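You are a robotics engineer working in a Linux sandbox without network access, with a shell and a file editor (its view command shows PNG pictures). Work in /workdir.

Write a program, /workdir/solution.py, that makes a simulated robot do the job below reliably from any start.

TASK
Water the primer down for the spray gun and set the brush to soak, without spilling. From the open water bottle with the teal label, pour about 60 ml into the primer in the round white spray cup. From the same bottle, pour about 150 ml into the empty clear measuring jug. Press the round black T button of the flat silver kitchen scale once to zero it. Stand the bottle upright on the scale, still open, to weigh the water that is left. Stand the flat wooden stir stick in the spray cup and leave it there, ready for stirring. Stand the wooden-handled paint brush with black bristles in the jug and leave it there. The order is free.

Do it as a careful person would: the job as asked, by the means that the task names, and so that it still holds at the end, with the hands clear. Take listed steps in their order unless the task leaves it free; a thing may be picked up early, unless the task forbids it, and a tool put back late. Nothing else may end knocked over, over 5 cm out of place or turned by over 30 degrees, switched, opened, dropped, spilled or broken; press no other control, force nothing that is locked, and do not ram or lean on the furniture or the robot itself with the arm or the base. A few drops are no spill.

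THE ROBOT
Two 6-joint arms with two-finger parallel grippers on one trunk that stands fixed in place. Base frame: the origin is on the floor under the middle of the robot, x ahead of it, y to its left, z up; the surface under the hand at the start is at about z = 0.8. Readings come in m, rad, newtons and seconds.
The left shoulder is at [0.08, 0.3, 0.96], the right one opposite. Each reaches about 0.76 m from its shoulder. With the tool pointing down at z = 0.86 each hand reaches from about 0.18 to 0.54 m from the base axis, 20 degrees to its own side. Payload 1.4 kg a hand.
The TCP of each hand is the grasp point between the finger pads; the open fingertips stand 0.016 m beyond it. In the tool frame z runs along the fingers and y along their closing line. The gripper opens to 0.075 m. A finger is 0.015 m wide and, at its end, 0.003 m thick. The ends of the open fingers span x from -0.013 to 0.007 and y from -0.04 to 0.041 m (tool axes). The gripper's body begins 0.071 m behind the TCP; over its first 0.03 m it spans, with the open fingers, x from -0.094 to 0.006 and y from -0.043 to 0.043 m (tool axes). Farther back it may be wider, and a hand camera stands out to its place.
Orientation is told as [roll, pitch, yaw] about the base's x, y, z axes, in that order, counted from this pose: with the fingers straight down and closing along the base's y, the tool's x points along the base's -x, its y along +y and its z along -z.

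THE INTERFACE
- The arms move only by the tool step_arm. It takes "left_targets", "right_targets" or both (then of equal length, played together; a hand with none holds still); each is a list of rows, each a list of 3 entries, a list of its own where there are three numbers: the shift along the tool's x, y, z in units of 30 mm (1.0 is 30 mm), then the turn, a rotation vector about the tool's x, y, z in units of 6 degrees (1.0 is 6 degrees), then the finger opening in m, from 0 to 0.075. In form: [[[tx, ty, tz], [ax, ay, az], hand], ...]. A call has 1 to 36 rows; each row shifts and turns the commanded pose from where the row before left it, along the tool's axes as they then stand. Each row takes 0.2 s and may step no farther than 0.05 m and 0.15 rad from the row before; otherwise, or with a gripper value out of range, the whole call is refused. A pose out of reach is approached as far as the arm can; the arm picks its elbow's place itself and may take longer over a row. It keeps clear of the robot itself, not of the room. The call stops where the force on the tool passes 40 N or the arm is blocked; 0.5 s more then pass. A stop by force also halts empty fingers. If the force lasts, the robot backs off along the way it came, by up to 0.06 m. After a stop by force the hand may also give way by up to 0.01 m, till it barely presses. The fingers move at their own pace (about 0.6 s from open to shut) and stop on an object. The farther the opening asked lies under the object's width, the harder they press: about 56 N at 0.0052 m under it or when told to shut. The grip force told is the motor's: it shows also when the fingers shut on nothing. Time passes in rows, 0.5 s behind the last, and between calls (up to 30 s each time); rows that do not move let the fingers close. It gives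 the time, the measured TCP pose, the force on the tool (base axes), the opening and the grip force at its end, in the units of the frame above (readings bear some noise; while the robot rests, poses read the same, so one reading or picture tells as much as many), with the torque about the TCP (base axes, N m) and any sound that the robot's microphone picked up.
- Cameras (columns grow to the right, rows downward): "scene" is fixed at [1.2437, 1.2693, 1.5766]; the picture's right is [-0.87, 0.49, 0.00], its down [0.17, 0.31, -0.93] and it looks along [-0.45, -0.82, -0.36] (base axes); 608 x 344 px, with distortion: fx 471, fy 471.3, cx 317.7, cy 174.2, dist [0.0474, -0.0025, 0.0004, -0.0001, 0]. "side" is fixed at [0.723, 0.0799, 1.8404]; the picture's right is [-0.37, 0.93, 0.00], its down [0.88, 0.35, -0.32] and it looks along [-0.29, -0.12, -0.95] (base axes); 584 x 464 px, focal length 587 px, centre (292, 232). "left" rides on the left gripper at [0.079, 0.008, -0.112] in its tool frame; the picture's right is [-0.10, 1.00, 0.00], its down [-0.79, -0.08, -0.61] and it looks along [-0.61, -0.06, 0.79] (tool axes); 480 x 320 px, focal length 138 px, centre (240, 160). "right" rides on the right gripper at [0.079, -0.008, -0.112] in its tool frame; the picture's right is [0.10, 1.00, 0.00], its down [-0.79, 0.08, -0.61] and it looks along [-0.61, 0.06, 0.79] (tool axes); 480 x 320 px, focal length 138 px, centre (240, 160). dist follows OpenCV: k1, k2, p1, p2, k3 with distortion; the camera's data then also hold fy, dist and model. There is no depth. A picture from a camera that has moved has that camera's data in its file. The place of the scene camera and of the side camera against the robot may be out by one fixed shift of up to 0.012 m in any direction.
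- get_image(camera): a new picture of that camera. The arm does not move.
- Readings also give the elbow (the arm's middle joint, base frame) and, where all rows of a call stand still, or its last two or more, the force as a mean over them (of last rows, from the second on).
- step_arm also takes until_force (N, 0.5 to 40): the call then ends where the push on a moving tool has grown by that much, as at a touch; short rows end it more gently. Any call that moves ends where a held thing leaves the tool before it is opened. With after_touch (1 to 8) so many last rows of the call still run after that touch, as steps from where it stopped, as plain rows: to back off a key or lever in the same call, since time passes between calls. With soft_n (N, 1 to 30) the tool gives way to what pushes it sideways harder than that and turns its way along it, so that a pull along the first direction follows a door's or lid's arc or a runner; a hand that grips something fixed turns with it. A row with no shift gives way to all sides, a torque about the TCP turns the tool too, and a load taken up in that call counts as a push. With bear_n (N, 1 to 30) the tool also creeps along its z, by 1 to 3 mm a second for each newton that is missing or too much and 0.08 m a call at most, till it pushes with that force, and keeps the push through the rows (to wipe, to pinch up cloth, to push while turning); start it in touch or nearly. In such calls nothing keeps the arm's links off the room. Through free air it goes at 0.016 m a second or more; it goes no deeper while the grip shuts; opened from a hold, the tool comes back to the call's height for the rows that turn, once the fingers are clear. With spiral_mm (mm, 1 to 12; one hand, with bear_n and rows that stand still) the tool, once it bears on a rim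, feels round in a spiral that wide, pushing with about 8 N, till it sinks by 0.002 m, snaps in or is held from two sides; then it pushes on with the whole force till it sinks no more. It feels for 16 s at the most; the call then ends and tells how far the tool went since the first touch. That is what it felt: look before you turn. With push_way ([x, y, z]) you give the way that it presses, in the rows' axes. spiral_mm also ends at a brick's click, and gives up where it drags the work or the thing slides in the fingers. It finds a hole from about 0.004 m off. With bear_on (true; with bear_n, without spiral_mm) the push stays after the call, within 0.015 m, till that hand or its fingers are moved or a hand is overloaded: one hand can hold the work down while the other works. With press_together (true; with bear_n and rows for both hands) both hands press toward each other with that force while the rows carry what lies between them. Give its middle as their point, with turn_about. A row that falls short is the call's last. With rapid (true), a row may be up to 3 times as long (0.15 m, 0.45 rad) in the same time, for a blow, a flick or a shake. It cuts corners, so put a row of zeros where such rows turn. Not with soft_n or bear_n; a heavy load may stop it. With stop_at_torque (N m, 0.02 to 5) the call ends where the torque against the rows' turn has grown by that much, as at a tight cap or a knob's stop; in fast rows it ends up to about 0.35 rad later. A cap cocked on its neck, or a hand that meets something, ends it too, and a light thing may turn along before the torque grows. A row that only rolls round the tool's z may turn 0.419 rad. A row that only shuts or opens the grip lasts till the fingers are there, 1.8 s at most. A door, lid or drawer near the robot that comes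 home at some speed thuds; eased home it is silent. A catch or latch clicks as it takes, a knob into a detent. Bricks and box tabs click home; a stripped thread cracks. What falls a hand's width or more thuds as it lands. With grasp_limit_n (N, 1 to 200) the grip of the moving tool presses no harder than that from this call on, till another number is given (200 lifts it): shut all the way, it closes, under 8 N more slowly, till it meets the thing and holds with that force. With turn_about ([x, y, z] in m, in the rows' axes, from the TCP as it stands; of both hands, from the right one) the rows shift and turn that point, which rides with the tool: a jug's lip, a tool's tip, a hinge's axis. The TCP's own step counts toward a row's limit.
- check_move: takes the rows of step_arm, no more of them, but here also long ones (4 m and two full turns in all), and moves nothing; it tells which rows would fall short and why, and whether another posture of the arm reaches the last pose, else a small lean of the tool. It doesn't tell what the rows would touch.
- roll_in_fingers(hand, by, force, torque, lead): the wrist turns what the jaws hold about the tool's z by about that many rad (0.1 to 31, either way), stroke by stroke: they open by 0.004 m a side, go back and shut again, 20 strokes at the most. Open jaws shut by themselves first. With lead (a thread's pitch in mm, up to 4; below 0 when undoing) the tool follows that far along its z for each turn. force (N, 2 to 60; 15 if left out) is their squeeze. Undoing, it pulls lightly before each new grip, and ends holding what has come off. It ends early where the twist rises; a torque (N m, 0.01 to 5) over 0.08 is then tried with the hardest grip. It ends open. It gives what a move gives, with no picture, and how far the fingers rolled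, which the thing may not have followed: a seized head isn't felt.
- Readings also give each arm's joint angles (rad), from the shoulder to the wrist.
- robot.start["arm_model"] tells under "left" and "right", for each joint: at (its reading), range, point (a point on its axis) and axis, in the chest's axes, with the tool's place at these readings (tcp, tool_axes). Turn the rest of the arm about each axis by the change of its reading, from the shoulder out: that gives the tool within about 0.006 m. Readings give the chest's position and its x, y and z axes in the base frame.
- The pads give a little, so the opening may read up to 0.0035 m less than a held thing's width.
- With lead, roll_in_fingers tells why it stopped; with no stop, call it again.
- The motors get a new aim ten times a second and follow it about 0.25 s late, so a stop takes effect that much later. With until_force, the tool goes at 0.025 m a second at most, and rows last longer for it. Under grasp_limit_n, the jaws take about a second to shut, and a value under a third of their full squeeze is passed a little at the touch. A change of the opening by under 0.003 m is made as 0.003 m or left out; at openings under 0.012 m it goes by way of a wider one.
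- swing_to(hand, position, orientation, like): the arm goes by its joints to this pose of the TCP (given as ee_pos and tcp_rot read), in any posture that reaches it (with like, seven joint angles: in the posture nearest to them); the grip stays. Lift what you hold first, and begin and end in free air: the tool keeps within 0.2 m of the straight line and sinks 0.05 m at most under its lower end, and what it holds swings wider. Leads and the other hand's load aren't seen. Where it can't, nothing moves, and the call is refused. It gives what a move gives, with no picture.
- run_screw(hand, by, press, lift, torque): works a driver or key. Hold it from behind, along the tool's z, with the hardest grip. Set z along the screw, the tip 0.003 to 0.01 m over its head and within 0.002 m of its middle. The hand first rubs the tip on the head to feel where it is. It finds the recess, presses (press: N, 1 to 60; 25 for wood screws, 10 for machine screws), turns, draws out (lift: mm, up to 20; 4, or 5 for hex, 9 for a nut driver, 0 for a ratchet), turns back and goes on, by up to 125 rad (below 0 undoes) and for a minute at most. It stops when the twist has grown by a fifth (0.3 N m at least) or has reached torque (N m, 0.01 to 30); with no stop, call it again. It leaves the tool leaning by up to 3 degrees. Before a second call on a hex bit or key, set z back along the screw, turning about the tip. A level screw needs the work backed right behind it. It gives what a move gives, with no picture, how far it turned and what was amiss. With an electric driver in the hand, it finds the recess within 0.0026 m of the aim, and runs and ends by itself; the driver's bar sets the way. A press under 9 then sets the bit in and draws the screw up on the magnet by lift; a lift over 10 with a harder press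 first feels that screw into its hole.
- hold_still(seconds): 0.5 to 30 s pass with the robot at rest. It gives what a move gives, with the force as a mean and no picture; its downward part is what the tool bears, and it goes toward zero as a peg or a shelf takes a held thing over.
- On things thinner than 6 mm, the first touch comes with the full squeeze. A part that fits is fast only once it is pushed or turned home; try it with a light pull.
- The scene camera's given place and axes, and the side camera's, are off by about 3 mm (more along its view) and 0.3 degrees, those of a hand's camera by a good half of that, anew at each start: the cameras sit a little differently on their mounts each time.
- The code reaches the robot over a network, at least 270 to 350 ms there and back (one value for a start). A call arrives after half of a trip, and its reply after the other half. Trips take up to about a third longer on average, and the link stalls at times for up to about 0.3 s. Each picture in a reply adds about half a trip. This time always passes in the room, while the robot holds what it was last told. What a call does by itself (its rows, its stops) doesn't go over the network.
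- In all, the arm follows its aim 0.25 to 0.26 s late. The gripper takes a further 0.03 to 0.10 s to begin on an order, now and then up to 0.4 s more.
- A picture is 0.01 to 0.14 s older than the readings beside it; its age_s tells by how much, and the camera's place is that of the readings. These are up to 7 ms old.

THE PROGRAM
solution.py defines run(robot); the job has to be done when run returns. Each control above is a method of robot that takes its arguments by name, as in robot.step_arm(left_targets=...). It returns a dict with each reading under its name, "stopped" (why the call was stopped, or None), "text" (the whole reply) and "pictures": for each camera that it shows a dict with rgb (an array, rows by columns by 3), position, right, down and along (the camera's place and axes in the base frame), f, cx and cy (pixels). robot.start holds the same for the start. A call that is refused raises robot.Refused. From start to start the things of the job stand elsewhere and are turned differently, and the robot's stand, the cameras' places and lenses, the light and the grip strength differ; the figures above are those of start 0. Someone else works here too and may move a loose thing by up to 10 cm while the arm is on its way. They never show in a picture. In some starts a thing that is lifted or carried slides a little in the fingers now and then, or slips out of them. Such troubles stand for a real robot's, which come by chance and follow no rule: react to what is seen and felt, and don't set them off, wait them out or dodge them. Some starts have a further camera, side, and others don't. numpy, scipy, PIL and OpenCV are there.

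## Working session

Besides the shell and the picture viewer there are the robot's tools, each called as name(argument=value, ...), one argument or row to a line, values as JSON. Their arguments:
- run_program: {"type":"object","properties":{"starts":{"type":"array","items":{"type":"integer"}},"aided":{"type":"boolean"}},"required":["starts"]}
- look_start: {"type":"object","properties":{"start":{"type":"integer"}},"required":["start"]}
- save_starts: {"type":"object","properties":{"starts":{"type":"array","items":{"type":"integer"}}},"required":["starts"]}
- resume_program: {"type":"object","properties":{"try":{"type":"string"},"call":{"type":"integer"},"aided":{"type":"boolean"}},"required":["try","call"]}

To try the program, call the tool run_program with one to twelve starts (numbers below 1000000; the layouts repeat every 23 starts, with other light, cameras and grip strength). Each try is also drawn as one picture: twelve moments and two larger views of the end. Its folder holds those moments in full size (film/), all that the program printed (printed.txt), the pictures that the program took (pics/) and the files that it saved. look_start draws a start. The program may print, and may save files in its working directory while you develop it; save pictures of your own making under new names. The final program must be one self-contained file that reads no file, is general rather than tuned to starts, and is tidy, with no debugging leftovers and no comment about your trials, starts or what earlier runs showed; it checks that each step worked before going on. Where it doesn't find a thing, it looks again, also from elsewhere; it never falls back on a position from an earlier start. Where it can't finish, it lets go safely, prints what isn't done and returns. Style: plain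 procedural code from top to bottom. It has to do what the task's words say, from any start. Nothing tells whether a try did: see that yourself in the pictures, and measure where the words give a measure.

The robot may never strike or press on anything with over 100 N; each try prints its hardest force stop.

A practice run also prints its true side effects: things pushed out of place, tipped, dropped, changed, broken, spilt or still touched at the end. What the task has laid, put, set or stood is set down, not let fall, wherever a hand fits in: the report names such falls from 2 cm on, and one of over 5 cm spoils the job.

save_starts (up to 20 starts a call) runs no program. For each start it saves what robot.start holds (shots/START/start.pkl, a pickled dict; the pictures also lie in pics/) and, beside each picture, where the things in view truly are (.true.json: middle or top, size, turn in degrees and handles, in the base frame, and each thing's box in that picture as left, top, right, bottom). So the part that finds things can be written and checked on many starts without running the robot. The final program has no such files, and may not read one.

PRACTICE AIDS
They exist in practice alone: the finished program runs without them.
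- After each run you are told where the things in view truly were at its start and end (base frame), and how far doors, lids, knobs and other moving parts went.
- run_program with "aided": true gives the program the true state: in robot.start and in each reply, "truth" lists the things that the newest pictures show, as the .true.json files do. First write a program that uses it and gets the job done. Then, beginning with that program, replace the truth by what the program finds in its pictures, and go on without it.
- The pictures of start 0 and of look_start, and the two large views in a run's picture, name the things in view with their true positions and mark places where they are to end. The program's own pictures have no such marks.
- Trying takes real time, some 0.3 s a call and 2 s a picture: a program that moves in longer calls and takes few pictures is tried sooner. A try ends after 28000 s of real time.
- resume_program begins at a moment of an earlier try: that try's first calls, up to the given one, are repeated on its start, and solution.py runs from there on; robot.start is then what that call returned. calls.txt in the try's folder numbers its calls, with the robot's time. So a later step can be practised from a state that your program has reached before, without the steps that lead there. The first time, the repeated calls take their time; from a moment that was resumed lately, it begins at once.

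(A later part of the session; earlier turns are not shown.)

```bash
cd /workdir && cat src/a_head.py src/b_arm.py
```

```text
"""Water the primer down, fill the jug, weigh the bottle, stand the stick and the brush.

The things are found by fitting their known outlines to the pictures. The kitchen scale
measures the pours: the bottle is weighed before and after each one, and topped up from below.
Poses are 4 x 4 matrices in the base frame; a thing's own frame has its origin under its middle.
"""
import time

import cv2
import numpy as np
from scipy.ndimage import distance_transform_edt, gaussian_filter1d
from scipy.spatial.transform import Rotation

TABLE = 0.8
HANDS = ("left", "right")
DEG = np.pi / 180
UP = np.array([0, 0, 1.0])
S = {}  # what is known of the robot and the room during one run


class Trouble(Exception):
    """A step could not be done."""


# ---------------------------------------------------------------- poses

def stack(*parts):
    return np.stack(np.broadcast_arrays(*parts), -1).astype(float)


def shift(x=0.0, y=0.0, z=0.0):
    offset = stack(x, y, z)
    T = np.tile(np.eye(4), offset.shape[:-1] + (1, 1))
    T[..., :3, 3] = offset
    return T


def turn(x=0.0, y=0.0, z=0.0):
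    vector = stack(x, y, z)
    T = np.tile(np.eye(4), vector.shape[:-1] + (1, 1))
    T[..., :3, :3] = Rotation.from_rotvec(vector.reshape(-1, 3)).as_matrix().reshape(vector.shape + (3,))
    return T


def twist(d):
    """The pose for three shifts and a rotation vector."""
    d = np.moveaxis(np.asarray(d, float), -1, 0)
    return shift(*d[:3]) @ turn(*d[3:])


def untwist(T):
    return np.r_[T[:3, 3], Rotation.from_matrix(T[:3, :3]).as_rotvec()]


inv = np.linalg.inv


def norm(v):
    return np.linalg.norm(v, axis=-1)


def carry(T, points):
    """Points given in the frame T, in the frame that T is given in."""
    return np.asarray(points) @ np.swapaxes(T[..., :3, :3], -1, -2) + T[..., None, :3, 3]


def heading(T):
    return np.arctan2(T[1, 0], T[0, 0])


def aim(yaw, pitch):
    """The tool pointing towards yaw, pitch below the horizon, with its camera underneath."""
    return turn(z=yaw) @ turn(y=np.pi / 2 + np.asarray(pitch))


def between(A, B, parts):
    return A @ twist(np.multiply.outer(parts, untwist(inv(A) @ B)))




# ---------------------------------------------------------------- the arms

SHOULDER = {"left": (.06, .3, .96), "right": (.06, -.3, .96)}
OFFSET, UPPER, FORE, WRIST, CROOK = .02, .264, .2522, .0738, .2402
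HUB = np.array([-.0427, 0, -.167])  # where the last two axes cross, in the tool's frame
LOW = np.array([-2.5, -1.536, .24, -1.536, -1.536, -2.059])
HIGH = np.array([2.5, 2.059, 3.054, 1.536, 1.536, 2.059])
STIFFNESS = np.array([80, 78, 85, 10, 10, 10])  # N m per rad
FRICTION = np.array([4, 13, 10, 12, 6, 5]) / 1000  # how far each joint trails its command
DOWN = np.diag([-1.0, 1, -1, 1])
WIDE, TIP = .075, .016


def links(hand, q):
    """The frames of upper arm, forearm, wrist and tool at these joint angles."""
    pan, lift, elbow, bend, side, roll = np.moveaxis(q, -1, 0)
    upper = shift(*SHOULDER[hand]) @ turn(z=pan) @ shift(x=OFFSET) @ turn(y=lift)
    fore = upper @ shift(z=UPPER) @ turn(y=elbow - CROOK)
    wrist = fore @ shift(z=FORE) @ turn(y=bend + CROOK)
    return upper, fore, wrist, wrist @ shift(z=WRIST) @ turn(x=-side) @ turn(z=roll) @ shift(*-HUB)


def solve(hand, T):
    """The joint angles for a tool pose; beyond reach the elbow's falls below its range."""
    hub = T[..., :3, 3] + T[..., :3, :3] @ HUB - SHOULDER[hand]
    pan = np.arctan2(hub[..., 1], hub[..., 0])
    axes = turn(z=-pan) @ T
    slope = (np.arctan2(axes[..., 0, 2], axes[..., 2, 2]) + 1) % (2 * np.pi) - 1
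    axes = turn(y=-slope) @ axes
    out = np.hypot(hub[..., 0], hub[..., 1]) - OFFSET - WRIST * np.sin(slope)
    up = hub[..., 2] - WRIST * np.cos(slope)
    cosine = (out ** 2 + up ** 2 - UPPER ** 2 - FORE ** 2) / (2 * UPPER * FORE)
    elbow = np.arccos(np.clip(cosine, -1, 1))
    lift = np.arctan2(out, up) - np.arctan2(FORE * np.sin(elbow), UPPER + FORE * np.cos(elbow))
    return stack(pan, lift, elbow + CROOK - np.maximum(cosine - 1, 0), slope - lift - elbow - CROOK,
                 np.arctan2(axes[..., 1, 2], axes[..., 2, 2]), np.arctan2(-axes[..., 0, 1], axes[..., 0, 0]))


def reading(hand):
    T = shift(*S["last"][hand + "_ee_pos"])
    T[:3, :3] = Rotation.from_euler("xyz", S["last"][hand + "_tcp_rot"]).as_matrix()
    return T @ DOWN


def tool(hand, q=None):
    """Where the tool really is, now or at the motors' angles q, by what the cameras have shown."""
    q = solve(hand, reading(hand)) if q is None else q
    return shift(*S[hand]["offset"]) @ links(hand, q + S[hand]["skew"])[-1]


def target(hand):
    return tool(hand, S[hand]["q"])


def angles(hand, T):
    return solve(hand, shift(*-S[hand]["offset"]) @ T) - S[hand]["skew"]


def opening(hand):
    return S["last"][hand + "_opening"]


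def beads(start, end, radius, count):
    """A row of spheres, each as x, y, z and radius."""
    return np.c_[np.linspace(start, end, count), np.full(count, radius)]


def placed(T, spheres):
    centres = carry(T, spheres[:, :3])
    return np.concatenate([centres, np.broadcast_to(spheres[:, 3:], centres.shape[:-1] + (1,))], -1)


def gripper(gap):
    """Spheres that fill the fingers, their rack, the motor and the camera."""
    parts = [beads((-.043, 0, -.1), (-.043, 0, -.17), .031, 3), beads((0, 0, -.12), (.07, 0, -.12), .013, 4),
             beads((.084, -.008, -.12), (.084, .008, -.12), .018, 2)]
    for side in (-1, 0, 1):
        parts.append(beads((-.08, .03 * side, -.072), (-.008, .03 * side, -.072), .017, 4))
    for side in (-1, 1):
        corner = side * (gap / 2 + .023)
        parts.append(beads((-.085, corner, -.054), (.006, corner, -.054), .007, 4))
        for part, count in ((.04, 3), (.2, 3), (.4, 4), (.62, 4), (.88, 4)):
            radius = .003 + .011 * part
            y, z = side * (gap / 2 + radius), TIP - .071 * part
            parts.append(beads((-.012 - .088 * part + radius, y, z), (.008 - radius, y, z), radius, count))
    return np.vstack(parts)


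def body(hand, T, gap):
    """Spheres that fill an arm whose tool is at T."""
    upper, fore, wrist, _ = links(hand, solve(hand, T))
    return np.concatenate([
        placed(upper, beads((0, 0, 0), (0, 0, UPPER), .04, 6)),
        placed(fore, beads((-.055, 0, .02), (0, 0, FORE), .044, 6)),
        placed(wrist, beads((0, 0, WRIST), (-.075, 0, WRIST), .042, 3)),
        placed(T, gripper(gap))], -2)


def lead(hand, q):
    """How far the command has to be ahead of the joints, for their friction and the load's sag."""
    arm = S[hand]
    centre = arm["grip"] @ (0, 0, .07, 1)
    heights = links(hand, q + 1e-4 * np.eye(7)[:, :6])[-1][:, 2] @ centre
    return arm["way"] * FRICTION + (heights[:6] - heights[6]) / 1e-4 * arm["load"] / STIFFNESS


def adopt(hand):
    """Take the arm's command to be where it stands."""
    arm = S[hand]
    arm["q"] = solve(hand, reading(hand))
    arm["command"] = links(hand, arm["q"] + lead(hand, arm["q"]))[-1]


def follow(hand, path, gap=None, load=None, **options):
    """Play joint angles, one row each, while the load borne changes evenly to the one given."""
    arm, rows = S[hand], []
    if (path < LOW - .02).any() or (path > HIGH + .02).any():
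        raise Trouble("the arm cannot reach there")
    arm["gap"] = arm["gap"] if gap is None else gap
    loads = np.linspace(arm["load"], arm["load"] if load is None else load, len(path) + 1)[1:]
    for q, arm["load"] in zip(path, loads):
        arm["way"] = np.clip(arm["way"] + np.clip((q - arm["q"]) / .003, -.7, .7), -1, 1)
        arm["q"] = q
        step = untwist(inv(arm["command"]) @ links(hand, np.clip(q + lead(hand, q), LOW + .003, HIGH - .003))[-1])
        count = int(max(norm(step[:3]) / .048, norm(step[3:]) / .145)) + 1
        step /= count
        arm["command"] = arm["command"] @ np.linalg.matrix_power(twist(step), count)
        rows += count * [[(step[:3] / .03).tolist(), (step[3:] / (6 * DEG)).tolist(), float(arm["gap"])]]
    for first in range(0, len(rows), 36):
        S["last"] = S["robot"].step_arm(**{hand + "_targets": rows[first:first + 36]}, **options)
        if S["last"]["stopped"]:
            if "left the tool" in S["last"]["stopped"]:
                arm.update(holds=None, load=0.0)
            adopt(hand)
            raise Trouble("the arm was stopped: " + S["last"]["stopped"])


def paced(hand, path, speed):
    """Rows along a path of joint angles, easing in and out; speed is in metres per row."""
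    steps = np.diff(links(hand, path)[-1], axis=0)
    run = np.r_[0, np.cumsum(np.maximum(norm(steps[:, :3, 3]), .3 * norm(steps[:, :3, :3]).max(1)) + 1e-9)]
    part = np.linspace(0, 1, int(1.5 * run[-1] / speed) + 4)[1:]
    return stack(*(np.interp(run[-1] * part ** 2 * (3 - 2 * part), run, joint) for joint in path.T))


def glide(hand, goal, speed=.015, **options):
    """Move the tool in a straight line."""
    line = between(target(hand), goal, np.linspace(0, 1, 20))
    follow(hand, paced(hand, angles(hand, line), speed), **options)


def stay(hand, rows, **options):
    follow(hand, np.tile(S[hand]["q"], (rows, 1)), **options)
```

```bash
cd /workdir && cat src/c_see.py src/d_reg.py
```

```text
# ---------------------------------------------------------------- the things' shapes

# Round things as (height, radius), flat ones as (place along the length, half width).
PROFILE = {
    "bottle": np.array([[0, .026], [.008, .0305], [.04, .0305], [.058, .028], [.076, .0305], [.125, .0305],
                        [.14, .030], [.155, .0268], [.17, .0195], [.181, .013], [.199, .013]]),
    "cup": np.array([[0, .048], [.006, .058], [.016, .0635], [.032, .0655], [.055, .0635], [.075, .058],
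                     [.092, .050], [.105, .040], [.11, .038], [.119, .038]]),
    "jug": np.array([[0, .047], [.004, .049], [.145, .059]]),
    "stick": np.array([[-.1525, .014], [-.125, .014], [-.09, .0105], [-.055, .014], [.017, .014], [.1525, .014]]),
    "brush": np.array([[-.11, .005], [-.1, .0125], [-.08, .015], [-.06, .013], [-.035, .0095], [-.02, .012],
                       [0, .02], [.014, .0245], [.052, .0255], [.11, .0255]]),
}
ROUND = ("bottle", "cup", "jug")
THICK = {"stick": .0035, "brush": .016, "scale": .018}
LABEL = (.075, .12)
CUP_MOUTH = .031
DISPLAY, BUTTON, PAN = (0, -.086, .018), (.055, -.086, .020), (0, .018, .018)


def edge(points, look, gap=.006):
    """Probes along a line: place, direction, inward direction, and how the inside differs.

    look weighs (brighter, warmer, greener, any contrast); seen from above, the inside is on the left.
    """
    points = np.asarray(points, float)
    run = np.r_[0, np.cumsum(norm(np.diff(points, axis=0)))]
    knots = np.linspace(0, run[-1], max(2, round(run[-1] / gap)) + 1)
    ends = stack(*(np.interp(knots, run, axis) for axis in points.T))
    way = np.diff(ends, axis=0)
    inward = np.cross(UP, way)
    return np.c_[(ends[1:] + ends[:-1]) / 2, way, inward, np.tile(look, (len(way), 1))]


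def ring(radius, z, look, x=0, y=0, arc=(0, 2 * np.pi), gap=.005):
    a = np.linspace(*arc, 60)
    return edge(stack(x + radius * np.cos(a), y + radius * np.sin(a), z), look, gap=gap)


def box(x, y, half_x, half_y, z, look, gap=.006):
    corners = np.array([[-1, -1], [1, -1], [1, 1], [-1, 1], [-1, -1]]) * (half_x, half_y) + (x, y)
    return np.vstack([edge(stack(*corners[i:i + 2].T, z), look, gap=gap) for i in range(4)])


def flanks(profile, z, look):
    """Both long sides of a stretch of a flat thing."""
    x, half = profile.T
    return np.vstack([edge(stack(x, -half, z), look), edge(stack(x, half, z)[::-1], look)])


def silhouette(profile, eye, low, high, look):
    """The outline of a round thing between two heights, seen from eye in its own frame."""
    z = np.arange(low + .002, high, .004)
    below, radius, above = (np.interp(z + dz, *profile.T) for dz in (-.002, 0, .002))
    slope = (above - below) / .004
    cosine = (radius + slope * (eye[2] - z)) / (np.hypot(*eye[:2]) + 1e-9)
    probes = []
    for side in (-1, 1):
        a = np.arctan2(eye[1], eye[0]) + side * np.arccos(np.clip(cosine, -1, 1))
        place = stack(radius * np.cos(a), radius * np.sin(a), z)
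        inward = stack(-np.cos(a), -np.sin(a), slope)
        way = np.cross(inward, place - eye)
        way *= ((np.gradient(place, axis=0) * way).sum(1) / norm(way) ** 2)[:, None]
        probes.append(np.c_[place, way, inward * .004, np.tile(look, (len(z), 1))][abs(cosine) < .98])
    return np.vstack(probes)


def flat_outline(name):
    profile, z = PROFILE.get(name), THICK[name]
    if name == "stick":
        bare, white = np.array([.4, 0, 0, .6]), np.array([.7, -.3, 0, 0])
        if holder(name):  # in the air, it may be darker than what is behind it
            bare = white = np.array([0, 0, 0, 1])
        parts = [flanks(profile[:5], z, bare), flanks(profile[4:], z, white),
                 edge([(.1525, -.014, z), (.1525, .014, z)], 2 * white, gap=.004),
                 edge([(.017, .014, z), (.017, -.014, z)], (0, -1.5, 0, 0), gap=.004),
                 edge([(-.1525, .014, z), (-.1525, -.014, z)], 2 * bare, gap=.004)]
    elif name == "brush":
        z = .011
        parts = [flanks(profile[:8], z, (0, .2, 0, .8)), flanks(profile[7:9], z, (0, -.3, 0, .7)),
                 flanks(profile[8:], z, (-1, 0, 0, 0)),
                 edge([(.11, -.025, z), (.11, .025, z)], (-1, 0, 0, 0)),
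                 edge([(.052, .025, z), (.052, -.025, z)], (-1, 0, 0, 0)),
                 edge([(.014, .024, z), (.014, -.024, z)], (0, -1.5, 0, 0))]
    else:
        sides = box(0, 0, .085, .11, z, (0, 0, 0, .6), gap=.01)
        parts = [sides[(abs(sides[:, 0]) < .07) | (abs(sides[:, 1]) < .095)],
                 box(*DISPLAY[:2], .03, .012, z, (0, 0, 1, 0)),
                 ring(.009, z + .001, (-1.5, 0, 0, 0), *BUTTON[:2], gap=.004)]
    return np.vstack(parts)


def round_outline(name, eye):
    """The edges of a round thing as they show from eye, in its own frame."""
    profile, near = PROFILE[name], np.arctan2(eye[1], eye[0])
    steep = np.clip(2 * eye[2] / norm(eye) - 1.1, 0, .5)  # some edges show well only from above

    def front(half):
        return near - half, near + half

    def back(half):
        return near + np.pi - half, near + np.pi + half

    if name == "cup":
        white = (.5, -.3, 0, .2)
        parts = [ring(CUP_MOUTH, .119, (-1.2 * steep, 0, 0, .4)), ring(.038, .119, white, arc=back(1.4)),
                 ring(.0635, .013, white, arc=front(.95)), silhouette(profile + (0, .0007), eye, 0, .119, white)]
    elif name == "jug":  # the more of its walls one looks through, the darker and greyer the bench is
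        half, water = np.arccos(.99 / max(14 * norm(eye[:2]) / abs(eye[2]), 1)), .003 + S["poured"]["jug"] / 8000
        parts = [ring(.059, .145, (steep, 0, 0, .5), arc=front(half)),
                 ring(.059, .145, (-steep, 0, 0, .5), arc=back(np.pi - half)),
                 ring(.049, .003, (-.6, 0, 0, .3), arc=front(half)),
                 ring(.0475, water, (.4, -.7, 0, .3), arc=back(np.pi - half)),
                 silhouette(profile + (0, .0007), eye, .004, .145, (-.4, -.2, 0, .5))]
    else:
        teal, clear = (0, -1.3, .4, .3), (-.2, -.3, 0, .5)
        if norm(eye) < .5:  # from close by, the glancing light eats the outermost rim
            profile = profile - (0, .0018)
        parts = [silhouette(profile, eye, *LABEL, teal), silhouette(profile, eye, .004, LABEL[0], clear),
                 silhouette(profile, eye, LABEL[1], .199, clear), ring(.013, .199, (0, 0, 0, .7), gap=.004),
                 ring(.028, .003, clear, arc=front(1.4))]
        for z, way in zip(LABEL, (1, -1)):
            band = ring(.0305, z, teal, arc=front(1.2))
            band[:, 6:9] = (0, 0, .004 * way)
            parts.append(band)
    return np.vstack(parts)


def outline(name, eye):
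    return round_outline(name, eye) if name in ROUND else flat_outline(name)


# ---------------------------------------------------------------- pictures

def blur(image, sigma):
    return cv2.GaussianBlur(image, (0, 0), sigma)


def pixels(view, points, T=None):
    """Where points show in a picture; those behind the camera land far outside it."""
    T = view["T"] if T is None else T
    x, y, z = np.moveaxis((points - T[:3, 3]) @ T[:3, :3], -1, 0)
    x, y = x / np.maximum(z, 1e-4), y / np.maximum(z, 1e-4)
    if "dist" in view:
        k1, k2, p1, p2, k3 = view["dist"]
        r2 = np.minimum(x * x + y * y, 2)
        k = 1 + r2 * (k1 + r2 * (k2 + r2 * k3))
        x, y = x * k + 2 * p1 * x * y + p2 * (r2 + 2 * x * x), y * k + p1 * (r2 + 2 * y * y) + 2 * p2 * x * y
    uv = stack(view["f"] * x + view["cx"] - .5, view.get("fy", view["f"]) * y + view["cy"] - .5)
    return np.clip(uv, -9999, 9999)


def sample(image, uv):
    """The image's values at the pixels uv (rows by columns by 2), zero outside it."""
    return cv2.remap(image, np.ascontiguousarray(uv, np.float32), None, cv2.INTER_LINEAR)


def in_picture(view, uv):
    rows, columns = view["rgb"].shape[:2]
    return (uv[..., 0] > 1) & (uv[..., 0] < columns - 2) & (uv[..., 1] > 1) & (uv[..., 1] < rows - 2)


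def contrasts(rgb, sigma=.9):
    """Locally normalised gradients: of brightness, warmth and greenness, and one without sign."""
    r, g, b = np.moveaxis(blur(np.log(rgb.astype(np.float32) + 10), sigma), -1, 0)
    fields, unsigned = [], 0
    for channel, weight in (((r + g + b) / 3, .8), (r - b, .5), (g - (r + b) / 2, 0)):
        gy, gx = np.gradient(channel)
        power = gx * gx + gy * gy
        size = np.sqrt(.6 * power + blur(power, 3) + 2 * np.median(power[power > 0]))
        gx, gy = gx / size, gy / size
        fields += [gx, gy]
        unsigned = unsigned + weight * np.stack([gx * gx - gy * gy, 2 * gx * gy])
    return np.dstack(fields + list(unsigned))


def wanted(normal, look):
    """The weights of the contrast fields for edges with these inward normals and looks."""
    x, y = normal[..., 0], normal[..., 1]
    return np.repeat(look, 2, -1) * stack(x, y, x, y, x, y, x * x - y * y, 2 * x * y)


def hidden(view, points):
    """Which points lie behind the robot or what it holds."""
    spheres = np.vstack([view["robot"], *view["loads"]])
    centre, radius = spheres[:, :3] - view["T"][:3, 3], spheres[:, 3]
    rays = points - view["T"][:3, 3]
    along = rays @ centre.T / norm(rays)[:, None]
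    across = norm(centre) ** 2 - along ** 2
    return ((across < (radius + .002) ** 2) & (along > .03) & (along < norm(rays)[:, None])).any(1)


def project(view, probes, T):
    """Where the probes of a thing at T show in a picture, their inward normals there, and their weights."""
    uv, ahead, inside = (pixels(view, carry(T, probes[:, :3] + d)) for d in (0, probes[:, 3:6], probes[:, 6:9]))
    length = norm(ahead - uv)
    normal = (ahead - uv)[..., ::-1] * (1, -1) / (length[..., None] + 1e-9)
    normal *= np.sign(((inside - uv) * normal).sum(-1, keepdims=True))
    return uv, normal, np.minimum(length / 4, 1)


def response(fields, uv, normal, look):
    """How well the contrast fields at the pixels uv show edges with these normals and looks."""
    return (np.dstack([sample(fields[..., i:i + 4].copy(), uv) for i in (0, 4)]) * wanted(normal, look)).sum(-1)


REACH, GRAIN = 30, .5  # how far and how finely, in pixels, an edge is sought across its line


def edge_scores(view, probes, T, frame):
    """For each visible probe: its score across the edge, its weight, and its motion with frame."""
    if "contrasts" not in view:
        view["contrasts"] = contrasts(view["rgb"])
    place, (uv, normal, weight) = carry(T, probes[:, :3]), project(view, probes, T)
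    weight *= in_picture(view, uv) & ~hidden(view, place)
    nudged = pixels(view, carry(frame @ twist(1e-4 * np.eye(6)) @ inv(frame), place))
    motion = ((nudged - uv) * normal).sum(-1).T / 1e-4
    across = uv[:, None] + np.arange(-REACH, REACH + GRAIN, GRAIN)[:, None] * normal[:, None]
    score = response(view["contrasts"], across, normal[:, None], probes[:, None, 9:]) * weight[:, None]
    seen = weight > 0
    return score[seen], (weight * abs(probes[:, 9:]).sum(1))[seen], motion[seen]


def fit(views, name, guess, spread, frame=None):
    """Move a thing from its guessed pose till its edges lie on those in the views.

    spread is how far the guess may be off, as shifts and turns of frame (the thing's own by default).
    Gives the pose, how well the edges match (up to about 1), and how much of them was in view.
    """
    frame = guess if frame is None else frame
    spread, rng = np.asarray(spread, float), np.random.default_rng(0)
    best, width = np.zeros(6), np.eye(6)
    for _ in range(3):
        moved = frame @ twist(best * spread)
        T = moved @ inv(frame) @ guess
        parts = [edge_scores(v, outline(name, (inv(T) @ v["T"])[:3, 3]), T, moved) for v in views]
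        score, weight, motion = (np.concatenate(p) for p in zip(*parts))
        if weight.sum() < 3:
            return guess, 0.0, 0.0
        motion, origin, index = motion * spread / GRAIN, best, np.arange(len(score))
        for _ in range(4):
            tries = np.vstack([best, rng.multivariate_normal(best, width, 1500)])
            offsets = (tries - origin) @ motion.T
            smooth = gaussian_filter1d(score, max(.5, .15 * np.median(offsets.std(0))), axis=1)
            column = np.clip(offsets + REACH / GRAIN, 0, score.shape[1] - 1.001)
            low, part = column.astype(int), column % 1
            match = (smooth[index, low] * (1 - part) + smooth[index, low + 1] * part).sum(1)
            order = np.argsort((tries ** 2).sum(1) / 2 - match)
            best = tries[order[:5]].mean(0)
            away = tries[order[:60]] - best
            width = away.T @ away / len(away) + 1e-5 * np.eye(6)
    return frame @ twist(best * spread) @ inv(frame) @ guess, match[order[0]] / weight.sum(), weight.sum()


CELL = .002
BENCH = stack(*np.meshgrid(np.arange(.16, 1.04, CELL), np.arange(-.66, .7, CELL)), TABLE)
GRID, YAWS = BENCH[::2, ::2], np.arange(0, 360, 2.5) * DEG


def round_scores(view, name, allowed):
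    """How well a round thing's outline matches a picture, for each allowed spot of the grid."""
    fields, total = contrasts(view["rgb"], 1.3), np.zeros((1,) + allowed.shape)
    x, y, z = np.moveaxis(view["T"][:3, 3] - GRID, -1, 0)
    bands = (np.hypot(x, y) / .04).round()  # from about the same distance, its outline is the same
    for band in np.unique(bands[allowed]):
        spots, probes = allowed & (bands == band), outline(name, np.array([.04 * band, 0, z[0, 0]]))
        uv, normal, weight = project(view, probes, shift(*GRID[spots].T) @ turn(z=np.arctan2(y, x)[spots]))
        total[0, spots] = (response(fields, uv, normal, probes[:, 9:]) * weight).sum(1) / (weight.sum(1) + 1)
    return total


def flat_scores(view, name):
    """How well a flat thing's outline matches a picture, for each yaw and each spot of the grid."""
    probes, margin, maps = flat_outline(name), 80, {}
    uv = pixels(view, BENCH + probes[0, 2] * UP)
    seen = cv2.erode(in_picture(view, uv).astype(np.uint8), np.ones((7, 7)))
    fields = np.pad(contrasts(sample(view["rgb"], uv), 1.2) * seen[..., None], [(margin, margin)] * 2 + [(0, 0)])
    rows, columns = BENCH.shape[:2]
    total = np.zeros((len(YAWS),) + GRID.shape[:2], np.float32)
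    for k, yaw in enumerate(YAWS):
        cells = (carry(turn(z=yaw), probes[:, :3]) / CELL).round().astype(int) + margin
        ways = ((np.arctan2(probes[:, 7], probes[:, 6]) + yaw) / (20 * DEG)).round() % 18
        for probe, (column, row, _), way in zip(probes, cells, ways):
            key = (way, *probe[9:])
            if key not in maps:
                normal = np.array([np.cos(way * 20 * DEG), np.sin(way * 20 * DEG)])
                maps[key] = fields @ wanted(normal, probe[9:]).astype(np.float32)
            total[k] += maps[key][row:row + rows:2, column:column + columns:2]
    return total


def candidates(view, name, count, allowed):
    """The likeliest poses of a thing on the allowed spots of the grid, from one picture."""
    total = round_scores(view, name, allowed) if name in ROUND else flat_scores(view, name)
    best, poses = np.where(allowed, total.max(0), -1e9), []
    for _ in range(count):
        row, column = np.unravel_index(best.argmax(), best.shape)
        poses.append(shift(*GRID[row, column]) @ turn(z=YAWS[total[:, row, column].argmax()]))
        best[max(row - 4, 0):row + 5, max(column - 4, 0):column + 5] = -1e9
    return poses


def on_bench(name, size):
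    """The spread of a thing that lies or stands level."""
    return (size, size, 0, 0, 0, 0 if name in ROUND else 6 * size)




# ---------------------------------------------------------------- setting the cameras right

def view_of(camera, picture):
    """A picture with its camera's corrected pose and the robot as it stands."""
    T = shift(*picture["position"])
    T[:3, :3] = Rotation.from_matrix(stack(picture["right"], picture["down"], picture["along"])).as_matrix()
    correction = tool(camera) @ inv(reading(camera)) if camera in HANDS else S["fixed"][camera]
    robot = np.vstack([body(hand, tool(hand), opening(hand)) for hand in HANDS])
    loads = [placed(tool(hand), load_of(hand)) for hand in HANDS if S[hand]["holds"]]
    return {**picture, "T": correction @ T, "robot": robot, "loads": loads}


def look(camera):
    return view_of(camera, S["robot"].get_image(camera=camera)["pictures"][camera])


def flatten(view, T):
    """The bench's brightness as a camera at T shows it, and where that is of use."""
    grey = view["rgb"].astype(np.float32).mean(2)
    if "plain" not in view:
        rows, columns = np.mgrid[2:len(grey):4, 2:len(grey.T):4]
        far = 3 * stack((columns - view["cx"]) / view["f"], (rows - view["cy"]) / view["f"], 1)
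        free = ~hidden(view, carry(view["T"], far.reshape(-1, 3))).reshape(rows.shape)
        free = cv2.erode(cv2.resize(free.astype(np.uint8), grey.shape[::-1]), np.ones((9, 9)))
        lit = (grey > np.median(grey) / 3) & (grey < 252)
        view["plain"] = cv2.erode(free * lit, np.ones((3, 3)), borderValue=0)
    uv, depth = pixels(view, BENCH, T), (BENCH - T[:3, 3]) @ T[:3, 2]
    sharp = depth ** 2 < .008 * view["f"] * (T[2, 3] - TABLE)
    return sample(blur(np.log(grey + 8), .5), uv), (sample(view["plain"], uv) * sharp).astype(np.float32)


def pattern(brightness, use, sigma):
    """The bench's grain at one scale, evened out for contrast."""
    def mean(image, width):
        return blur(image * use, width) / (blur(use, width) + 1e-4)
    band = mean(brightness, sigma) - mean(brightness, 3 * sigma)
    return np.clip(band / np.sqrt(mean(band ** 2, 5 * sigma) + .006 ** 2), -1.6, 1.6) * use


def grain_at(grain, T, poses, points):
    """The grain at points of the bench, if the camera that was taken to be at T is really at these poses."""
    rays = carry(T @ inv(poses), points) - T[:3, 3]
    spots = T[:2, 3] + rays[..., :2] * (TABLE - T[2, 3]) / np.minimum(rays[..., 2:], -1e-3)
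    return sample(grain, (spots.reshape(-1, len(points), 2) - BENCH[0, 0, :2]) / CELL)


def register(view, pivot, reach, swing, mutual=False):
    """The poses of a picture's camera and of the reference's at which they show the bench alike, and how alike.

    The camera may be shifted by about reach and turned about pivot by about swing. So may the reference's
    if that is mutual: two pictures of a flat bench from different places agree only at their true tilts.
    """
    rng, views, count = np.random.default_rng(0), (view, S["reference"]), 12 if mutual else 6
    spread = np.resize(np.repeat([reach, swing], 3), count)
    nudge = np.diag(np.resize(np.repeat([.0005, .002], 3), count) / spread)
    best, match = np.zeros(count), 0.0

    def poses(d):
        return (shift(*pivot) @ twist((d * spread)[..., :6]) @ shift(*-pivot) @ view["T"],
                views[1]["T"] @ twist((d * spread)[..., 6:] if mutual else np.zeros(6)))

    for sigma in (3, 2, 1.2):
        taken = poses(best)
        maps = [flatten(*pair) for pair in zip(views, taken)]
        shared = BENCH[maps[0][1] * maps[1][1] > 0]
        if len(shared) < 1500:
            return *taken, 0.0
        odds = 1 / norm(shared - taken[0][:3, 3])
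        points = rng.choice(shared, min(len(shared) // 2, 8000), replace=False, p=odds / odds.sum())
        grains = [pattern(*pair, sigma) for pair in maps]

        def shown(d, number=None):
            return [grain_at(*three, points[:number]) for three in zip(grains, taken, poses(d))]

        starts, results = best[None], []
        if sigma == 3:
            starts = rng.normal(0, .7, (500 * count, count))
            starts = starts[np.argsort(-np.multiply(*shown(starts, 700)).sum(1))[:count]]
        for d in starts:
            for _ in range(80 if mutual and sigma < 3 else 10):
                seen, known = shown(d + np.vstack([np.zeros(count), nudge, -nudge]))
                miss = seen - known
                slope = (miss[1:-count] - miss[-count:]) / (2 * nudge.diagonal()[:, None])
                weighted = slope * (seen[0] * known[0] != 0) / (1 + (miss[0] / .7) ** 2) ** 2 * .12 / sigma ** 2
                d = d - np.linalg.solve(weighted @ slope.T + np.eye(count), 1.5 * weighted @ miss[0] + d)
            results.append((seen[0] @ known[0] / (norm(seen[0]) * norm(known[0]) + 1e-9), d))
        match, best = max(results, key=lambda result: result[0])
    return *poses(best), match


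def set_right(view, pivot, reach, swing, least):
    """Correct a picture's camera by the bench that it shows; gives the correction, or None if the match is poor."""
    camera, _, match = register(view, pivot, reach, swing)
    if match < least:
        return None
    correction = camera @ inv(view["T"])
    view.update(T=camera, robot=placed(correction, view["robot"]))
    return correction


def calibrate(hand, view, read):
    """Learn from a hand's picture of the bench how its wrist and its place differ from the reading, read."""
    arm, q = S[hand], solve(hand, read)
    T = tool(hand, q)
    correction = set_right(view, T[:3, 3], *((.007, .012, .3) if arm["sure"] else (.008, .07, .17)))
    if correction is not None:
        T = correction @ T
        bend, side, roll = Rotation.from_matrix((inv(links(hand, q)[1]) @ T)[:3, :3]).as_euler("YXZ")
        arm["skew"] = np.r_[q[:3], bend - CROOK, -side, roll] - q
        arm["offset"], arm["sure"] = (T - links(hand, q + arm["skew"])[-1])[:3, 3], True
```

```bash
cd /workdir && cat src/e_find.py src/f_plan.py
```

```text
# ---------------------------------------------------------------- finding the things

SURE = {"scale": .45, "bottle": .33, "cup": .38, "jug": .3, "stick": .6, "brush": .42}  # least match


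def holder(name):
    return next((hand for hand in HANDS if S[hand]["holds"] == name), None)


def least_match(name, views):
    """The match that is sure; a chance likeness of a tall thing fades as more views are added."""
    return SURE[name] * (min(2 / len(views), 1) ** .5 if name in ROUND else 1)


def fixed_views():
    return [look(camera) for camera in S["fixed"]]


def over_scale(T, middle, half):
    """Whether a pose lies over a rectangle of the scale."""
    return "scale" in S["things"] and (abs((inv(S["things"]["scale"]) @ T)[:2, 3] - middle) < half).all()


def fit_standing(views, name, guess, size):
    """Fit a thing that is on the bench. Wood grain can mimic the brush's outline, but not its black end."""
    pose, match, seen = fit(views, name, guess, on_bench(name, size))
    if name == "brush":
        spots, shades = carry(pose, stack(np.linspace(.065, .1, 8), 0, .011)), []
        for view in views:
            uv = pixels(view, spots)
            colours = sample(view["rgb"], uv[None])[0, in_picture(view, uv) & ~hidden(view, spots)]
            shades.extend(colours.mean(1) / np.median(view["rgb"]))
        if shades and np.percentile(shades, 25) > .55:
            match /= 2
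    return pose, match, seen


def seek(views, name, near, radius):
    """Search for a thing within the arms' reach, if possible round a pose; gives its pose and match."""
    found = (None, 0.0)
    allowed = np.min([norm(GRID - SHOULDER[hand]) for hand in HANDS], 0) < (.84 if name in ROUND else .68)
    if near is not None:
        allowed &= norm(GRID - near[:3, 3]) < radius
    for view in views:
        for guess in candidates(view, name, 3, allowed):
            if name == "bottle" and over_scale(guess, 0, HALF["scale"]):
                guess = shift(z=PAN[2]) @ guess
            pose, match, seen = fit_standing(views, name, guess, .005)
            if seen > 30 and match > found[1]:
                found = (pose, match)
        if found[1] > SURE[name]:
            break
    return found


def survey(views):
    """Bring the places of the things that stand about up to date; gives those that have moved.

    One view alone is too weak to place a thing: it only tells how well the thing matches where it was.
    """
    moved = []
    for name in SURE:
        if name in S["filled"] or holder(name):
            continue
        known, match, least = S["things"].get(name), 0.0, least_match(name, views)
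        if known is not None:
            pose, match, seen = fit_standing(views, name, known, .004)
            if seen < 40 or len(views) < 2:
                S["match"][name] = match if seen >= 40 else 0.0
                continue
        if match < max(least, .88 * S["match"].get(name, 0)):
            other, better = seek(views, name, known, .16)
            if better > max(least, match + .04):
                pose, match = other, better
        S["match"][name] = match
        if match >= least:
            S["things"][name] = pose
            if known is None or norm(pose[:3, 3] - known[:3, 3]) > .018:
                moved.append(name)
    return moved


# The display's signs as pen strokes: x and y by turns, in half millimetres, 22 to a digit.
STROKES = {
    "0": [11, 2, 5, 4, 4, 13, 6, 23, 11, 25, 16, 23, 18, 13, 17, 4, 11, 2],
    "1": [5, 6, 11, 2, 13, 2, 12, 25, 5, 25, 19, 25],
    "2": [4, 6, 6, 3, 11, 2, 16, 3, 17, 8, 16, 12, 7, 19, 3, 25, 19, 25],
    "3": [4, 5, 7, 3, 11, 2, 16, 3, 18, 7, 14, 13, 9, 13, 14, 13, 18, 18, 18, 23, 11, 25, 6, 24, 4, 21],
    "4": [15, 25, 16, 2, 14, 2, 1, 19, 20, 19],
    "5": [17, 2, 5, 2, 5, 13, 11, 11, 17, 13, 19, 18, 16, 24, 11, 25, 6, 24, 4, 22],
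    "6": [17, 4, 12, 2, 6, 4, 3, 13, 5, 23, 11, 25, 17, 23, 18, 17, 15, 12, 11, 12, 5, 14],
    "7": [4, 2, 18, 2, 12, 12, 10, 18, 9, 25],
    "8": [11, 13, 6, 11, 4, 6, 7, 2, 15, 3, 18, 6, 16, 11, 5, 15, 3, 21, 6, 24, 11, 26, 17, 24, 18, 20, 17, 15, 11, 13],
    "9": [4, 23, 10, 25, 16, 23, 19, 14, 16, 4, 11, 2, 5, 4, 4, 10, 6, 15, 11, 16, 17, 12],
    "g": [30, 11, 21, 8, 16, 10, 14, 17, 17, 24, 23, 25, 30, 21, 29, 8, 29, 28, 28, 32, 22, 34, 16, 32],
}


def numeral(grams):
    """How the scale's display shows a number of grams, at a quarter of a millimetre a pixel."""
    image, text = np.zeros((88, 216), np.float32), f"{grams}g"
    zoom = 2.03 if grams > 99 else 2.2
    for place, sign in enumerate(text):
        points = np.reshape(STROKES[sign], (-1, 2)) + (22 * place - 11 * len(text) - 6, -18)
        cv2.polylines(image, [np.int32(8 * (zoom * points + (106, 44)))], False, 1, 7, shift=3)
    return -blur(image, 3)


def read_display(view, scale):
    """The grams on the display of the scale at this pose, or None where they are not plain."""
    x, y = np.meshgrid(np.arange(-.04, .04, .00025), np.arange(.018, -.018, -.00025))
    grey = sample(view["rgb"], pixels(view, carry(scale, stack(x, y, 0) + DISPLAY))).mean(2).astype(np.float32)
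    grey /= blur(cv2.dilate(grey, np.ones((25, 25))), 6) + 1
    numerals = [numeral(grams) for grams in range(600)]
    best = max(numerals, key=lambda image: cv2.matchTemplate(grey, image, cv2.TM_CCOEFF_NORMED).max())
    column, row = cv2.minMaxLoc(cv2.matchTemplate(grey, best, cv2.TM_CCOEFF_NORMED))[3]
    try:
        _, warp = cv2.findTransformECC(best, grey, np.float32([[1, 0, column], [0, 1, row]]), cv2.MOTION_AFFINE)
    except cv2.error:
        return None
    text = cv2.warpAffine(grey, warp, best.shape[::-1], flags=cv2.INTER_LINEAR | cv2.WARP_INVERSE_MAP)
    matches = np.array([np.corrcoef(text.ravel(), image.ravel())[0, 1] for image in numerals])
    grams = int(matches.argmax())
    rival = matches[abs(np.arange(600) - grams) > 3].max()
    return grams if matches[grams] > max(.88, rival + .008) else None


# ---------------------------------------------------------------- keeping clear

def distance_table(profile):
    """The distance from a round thing, for each millimetre of radius and height."""
    radius, z = np.mgrid[:300, :400] / 1000
    inside = (z <= profile[-1, 0]) & (radius <= np.interp(z, *profile.T))
    return (distance_transform_edt(~inside) - distance_transform_edt(inside)) / 1000


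TABLES = {name: distance_table(PROFILE[name]) for name in ROUND}
# A vessel with all the room that a flat thing may take while it leans in it.
FILLED = {"jug": distance_table(np.vstack([PROFILE["jug"], [[.17, .085], [.225, .06]]])),
          "cup": distance_table(np.vstack([PROFILE["cup"], [[.28, .1], [.31, .06]]]))}
COLLAR = distance_table(np.array([[.135, .098], [.137, .07], [.145, .07]]))  # where the jug's handle may be
HALF = {"scale": (.085, .11), "stick": (.1525, .014), "brush": (.11, .0255)}


def room(name, spheres, table=None):
    """How far the nearest of some spheres stays from a thing."""
    x, y, z = np.moveaxis(carry(inv(S["things"][name]), spheres[..., :3]), -1, 0)
    if name in ROUND:
        if table is None:
            table = FILLED[name] if name in S["filled"].values() else TABLES[name]
        gaps = table[np.minimum(1000 * np.hypot(x, y), 299).astype(int), np.clip(1000 * z, 0, 399).astype(int)]
    else:
        middle = THICK[name] / 2
        gaps = norm(np.maximum(stack(abs(x) - HALF[name][0], abs(y) - HALF[name][1], abs(z - middle) - middle), 0))
    return (gaps - spheres[..., 3]).min(-1)


def filling(name):
    """Spheres that fill a thing that can be carried."""
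    place, radius = PROFILE[name].T
    along = np.linspace(place[0] + .7 * radius[0], place[-1] - .7 * radius[-1], 12)
    size = np.interp(along, place, radius)
    return stack(0, 0, along, size) if name in ROUND else stack(along, 0, THICK[name] / 2, size)


FORBIDDEN = 100


def crowding(spare):
    """A cost that is zero above 1 and forbidding below 0."""
    return np.maximum(1 - spare, 0) ** 2 + FORBIDDEN * (spare < 0) * (1 - spare)


def nearness(spheres, skip):
    """The cost of spheres that come near the bench or the things on it, other than those in skip."""
    gaps = [room(name, spheres) for name in S["things"] if name not in skip]
    if "bench" not in skip:
        gaps.append((spheres[..., 2] - spheres[..., 3]).min(-1) - TABLE)
    cost = 4 * crowding((np.array(gaps) - .002) / .03).sum(0)
    if "jug" in S["things"] and "jug" not in skip:
        cost = cost + 2 * np.maximum(1 - room("jug", spheres, COLLAR) / .02, 0) ** 2
    return cost


def risk(hand, T, gap, skip=(), load=None):
    """The cost of tool poses: joints near their limits, the arm or its load (spheres) near things."""
    spheres = body(hand, T, gap)
    if load is not None:
        spheres = np.concatenate([spheres, placed(T, load)], -2)
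    q = np.stack([angles(hand, T), solve(hand, shift(*-S["origin"]) @ T)])  # as the motors and as the links lie
    spare = np.minimum(q - LOW, HIGH - q) / (.2, .2, .6, .2, .2, .2)
    spare[..., 2] *= abs(spare[..., 2])  # the reach to spare goes with the square of the elbow's bend
    spare[0, ..., 2] -= np.maximum(.7 * (spare[1] - spare[0])[..., 2] - .22, 0)  # where the two differ, it is unsteady
    spare = np.minimum(spare[0] - (.03, .03, .22, .03, .03, .03), spare[1] - .15)
    return 3 * crowding(spare).sum(-1) + nearness(spheres, skip)


def cheapest(cost, *ranges, count=250):
    """The values within their ranges that cost least, by a narrowing random search, and that cost."""
    rng, (low, high) = np.random.default_rng(0), np.transpose(ranges)
    tries = np.vstack([(low + high) / 2, rng.uniform(low, high, (2 * count, len(low)))])
    for width in (.15, .1, .06, .035, .02, 0):
        costs = cost(*tries.T)
        elite = tries[np.argsort(costs)[:8]]
        tries = elite[np.arange(count) % 8] + rng.normal(size=(count, len(low))) * width * (high - low)
        tries = np.vstack([elite[:1], np.clip(tries, low, high)])
    return elite[0], costs.min()


def plan(what, cost, *ranges, **options):
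    values, least = cheapest(cost, *ranges, **options)
    if least >= FORBIDDEN:
        raise Trouble("no room to " + what)
    return values


def load_of(hand):
    """The spheres of what a hand holds, in the tool's frame."""
    return placed(S[hand]["grip"], filling(S[hand]["holds"])) if S[hand]["holds"] else None


def tilt_of(T):
    return np.arccos(np.clip(T[..., 2, 2], -1, 1))


def travel(hand, goal, gap=None):
    """Go through free air to a pose, bending the way round what stands in it."""
    arm = S[hand]
    start, end, part = arm["q"], angles(hand, goal), np.linspace(0, 1, 21)[:, None]
    waves = np.sin(np.pi * part * (1, 2, 3)) / (1, 2, 4)

    def ways(*bends):
        return start + part * (end - start) + waves @ stack(*bends).reshape(-1, 3, 6)

    def cost(*bends):
        T = tool(hand, ways(*bends))
        total = risk(hand, T[:, 1:-1], arm["gap"], (arm["holds"],), load_of(hand)).sum(1)
        if arm["holds"] == "bottle":
            tilt = tilt_of(T @ arm["grip"])
            below = placed(T[:, 1:-1] @ arm["grip"], np.array([[0, 0, 0, .026]]))  # room for it to slide
            total += np.minimum(nearness(below, ("bottle",)), 4).sum(1)
            total += crowding((np.maximum(tilt[:, 0], tilt[:, -1]) - tilt.max(1)) / .1 + 1)
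        return total + (stack(*bends) ** 2).sum(-1)

    bends = np.zeros(18)
    if cost(*bends[:, None])[0] > .3:
        bends = plan("move the arm", cost, *18 * [(-.6, .6)], count=120)
    follow(hand, paced(hand, ways(*bends)[0], .025 if arm["holds"] else .04), gap)


def park(hand):
    """Take a hand out of the cameras' way."""
    arm, side = S[hand], 1 if hand == "left" else -1
    if arm["holds"]:
        pose = shift(.45, side * .45, 1.1) @ aim(side * .4, .2)
    else:
        pose = shift(.29, side * .45, 1.05) @ aim(side * .6, 1.0)
    if norm(untwist(inv(pose) @ tool(hand))) < .1:
        return
    travel(hand, pose)
    command = arm["command"]
    S["last"] = S["robot"].swing_to(
        hand=hand, position=command[:3, 3].tolist(), like=list(S["last"][hand + "_joint angles"]),
        orientation=Rotation.from_matrix((command @ DOWN)[:3, :3]).as_euler("xyz").tolist())


def back_off(hand):
    """Draw a hand clear of what it was working at: an empty one backwards, a laden one upwards."""
    arm, start = S[hand], target(hand)

    def pose(back, up):
        return shift(z=up) @ start @ shift(z=-back)

    def cost(back, up):
        part = np.linspace(.25, 1, 4)[:, None]
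        T = pose(part * back, part * up)
        return risk(hand, T, arm["gap"], (arm["holds"],), load_of(hand)).sum(0) + 10 * (back + up)

    way, _ = cheapest(cost, (0, 0 if arm["holds"] else .1), (0, .2))
    if way.sum() > .005:
        glide(hand, pose(*way))
```

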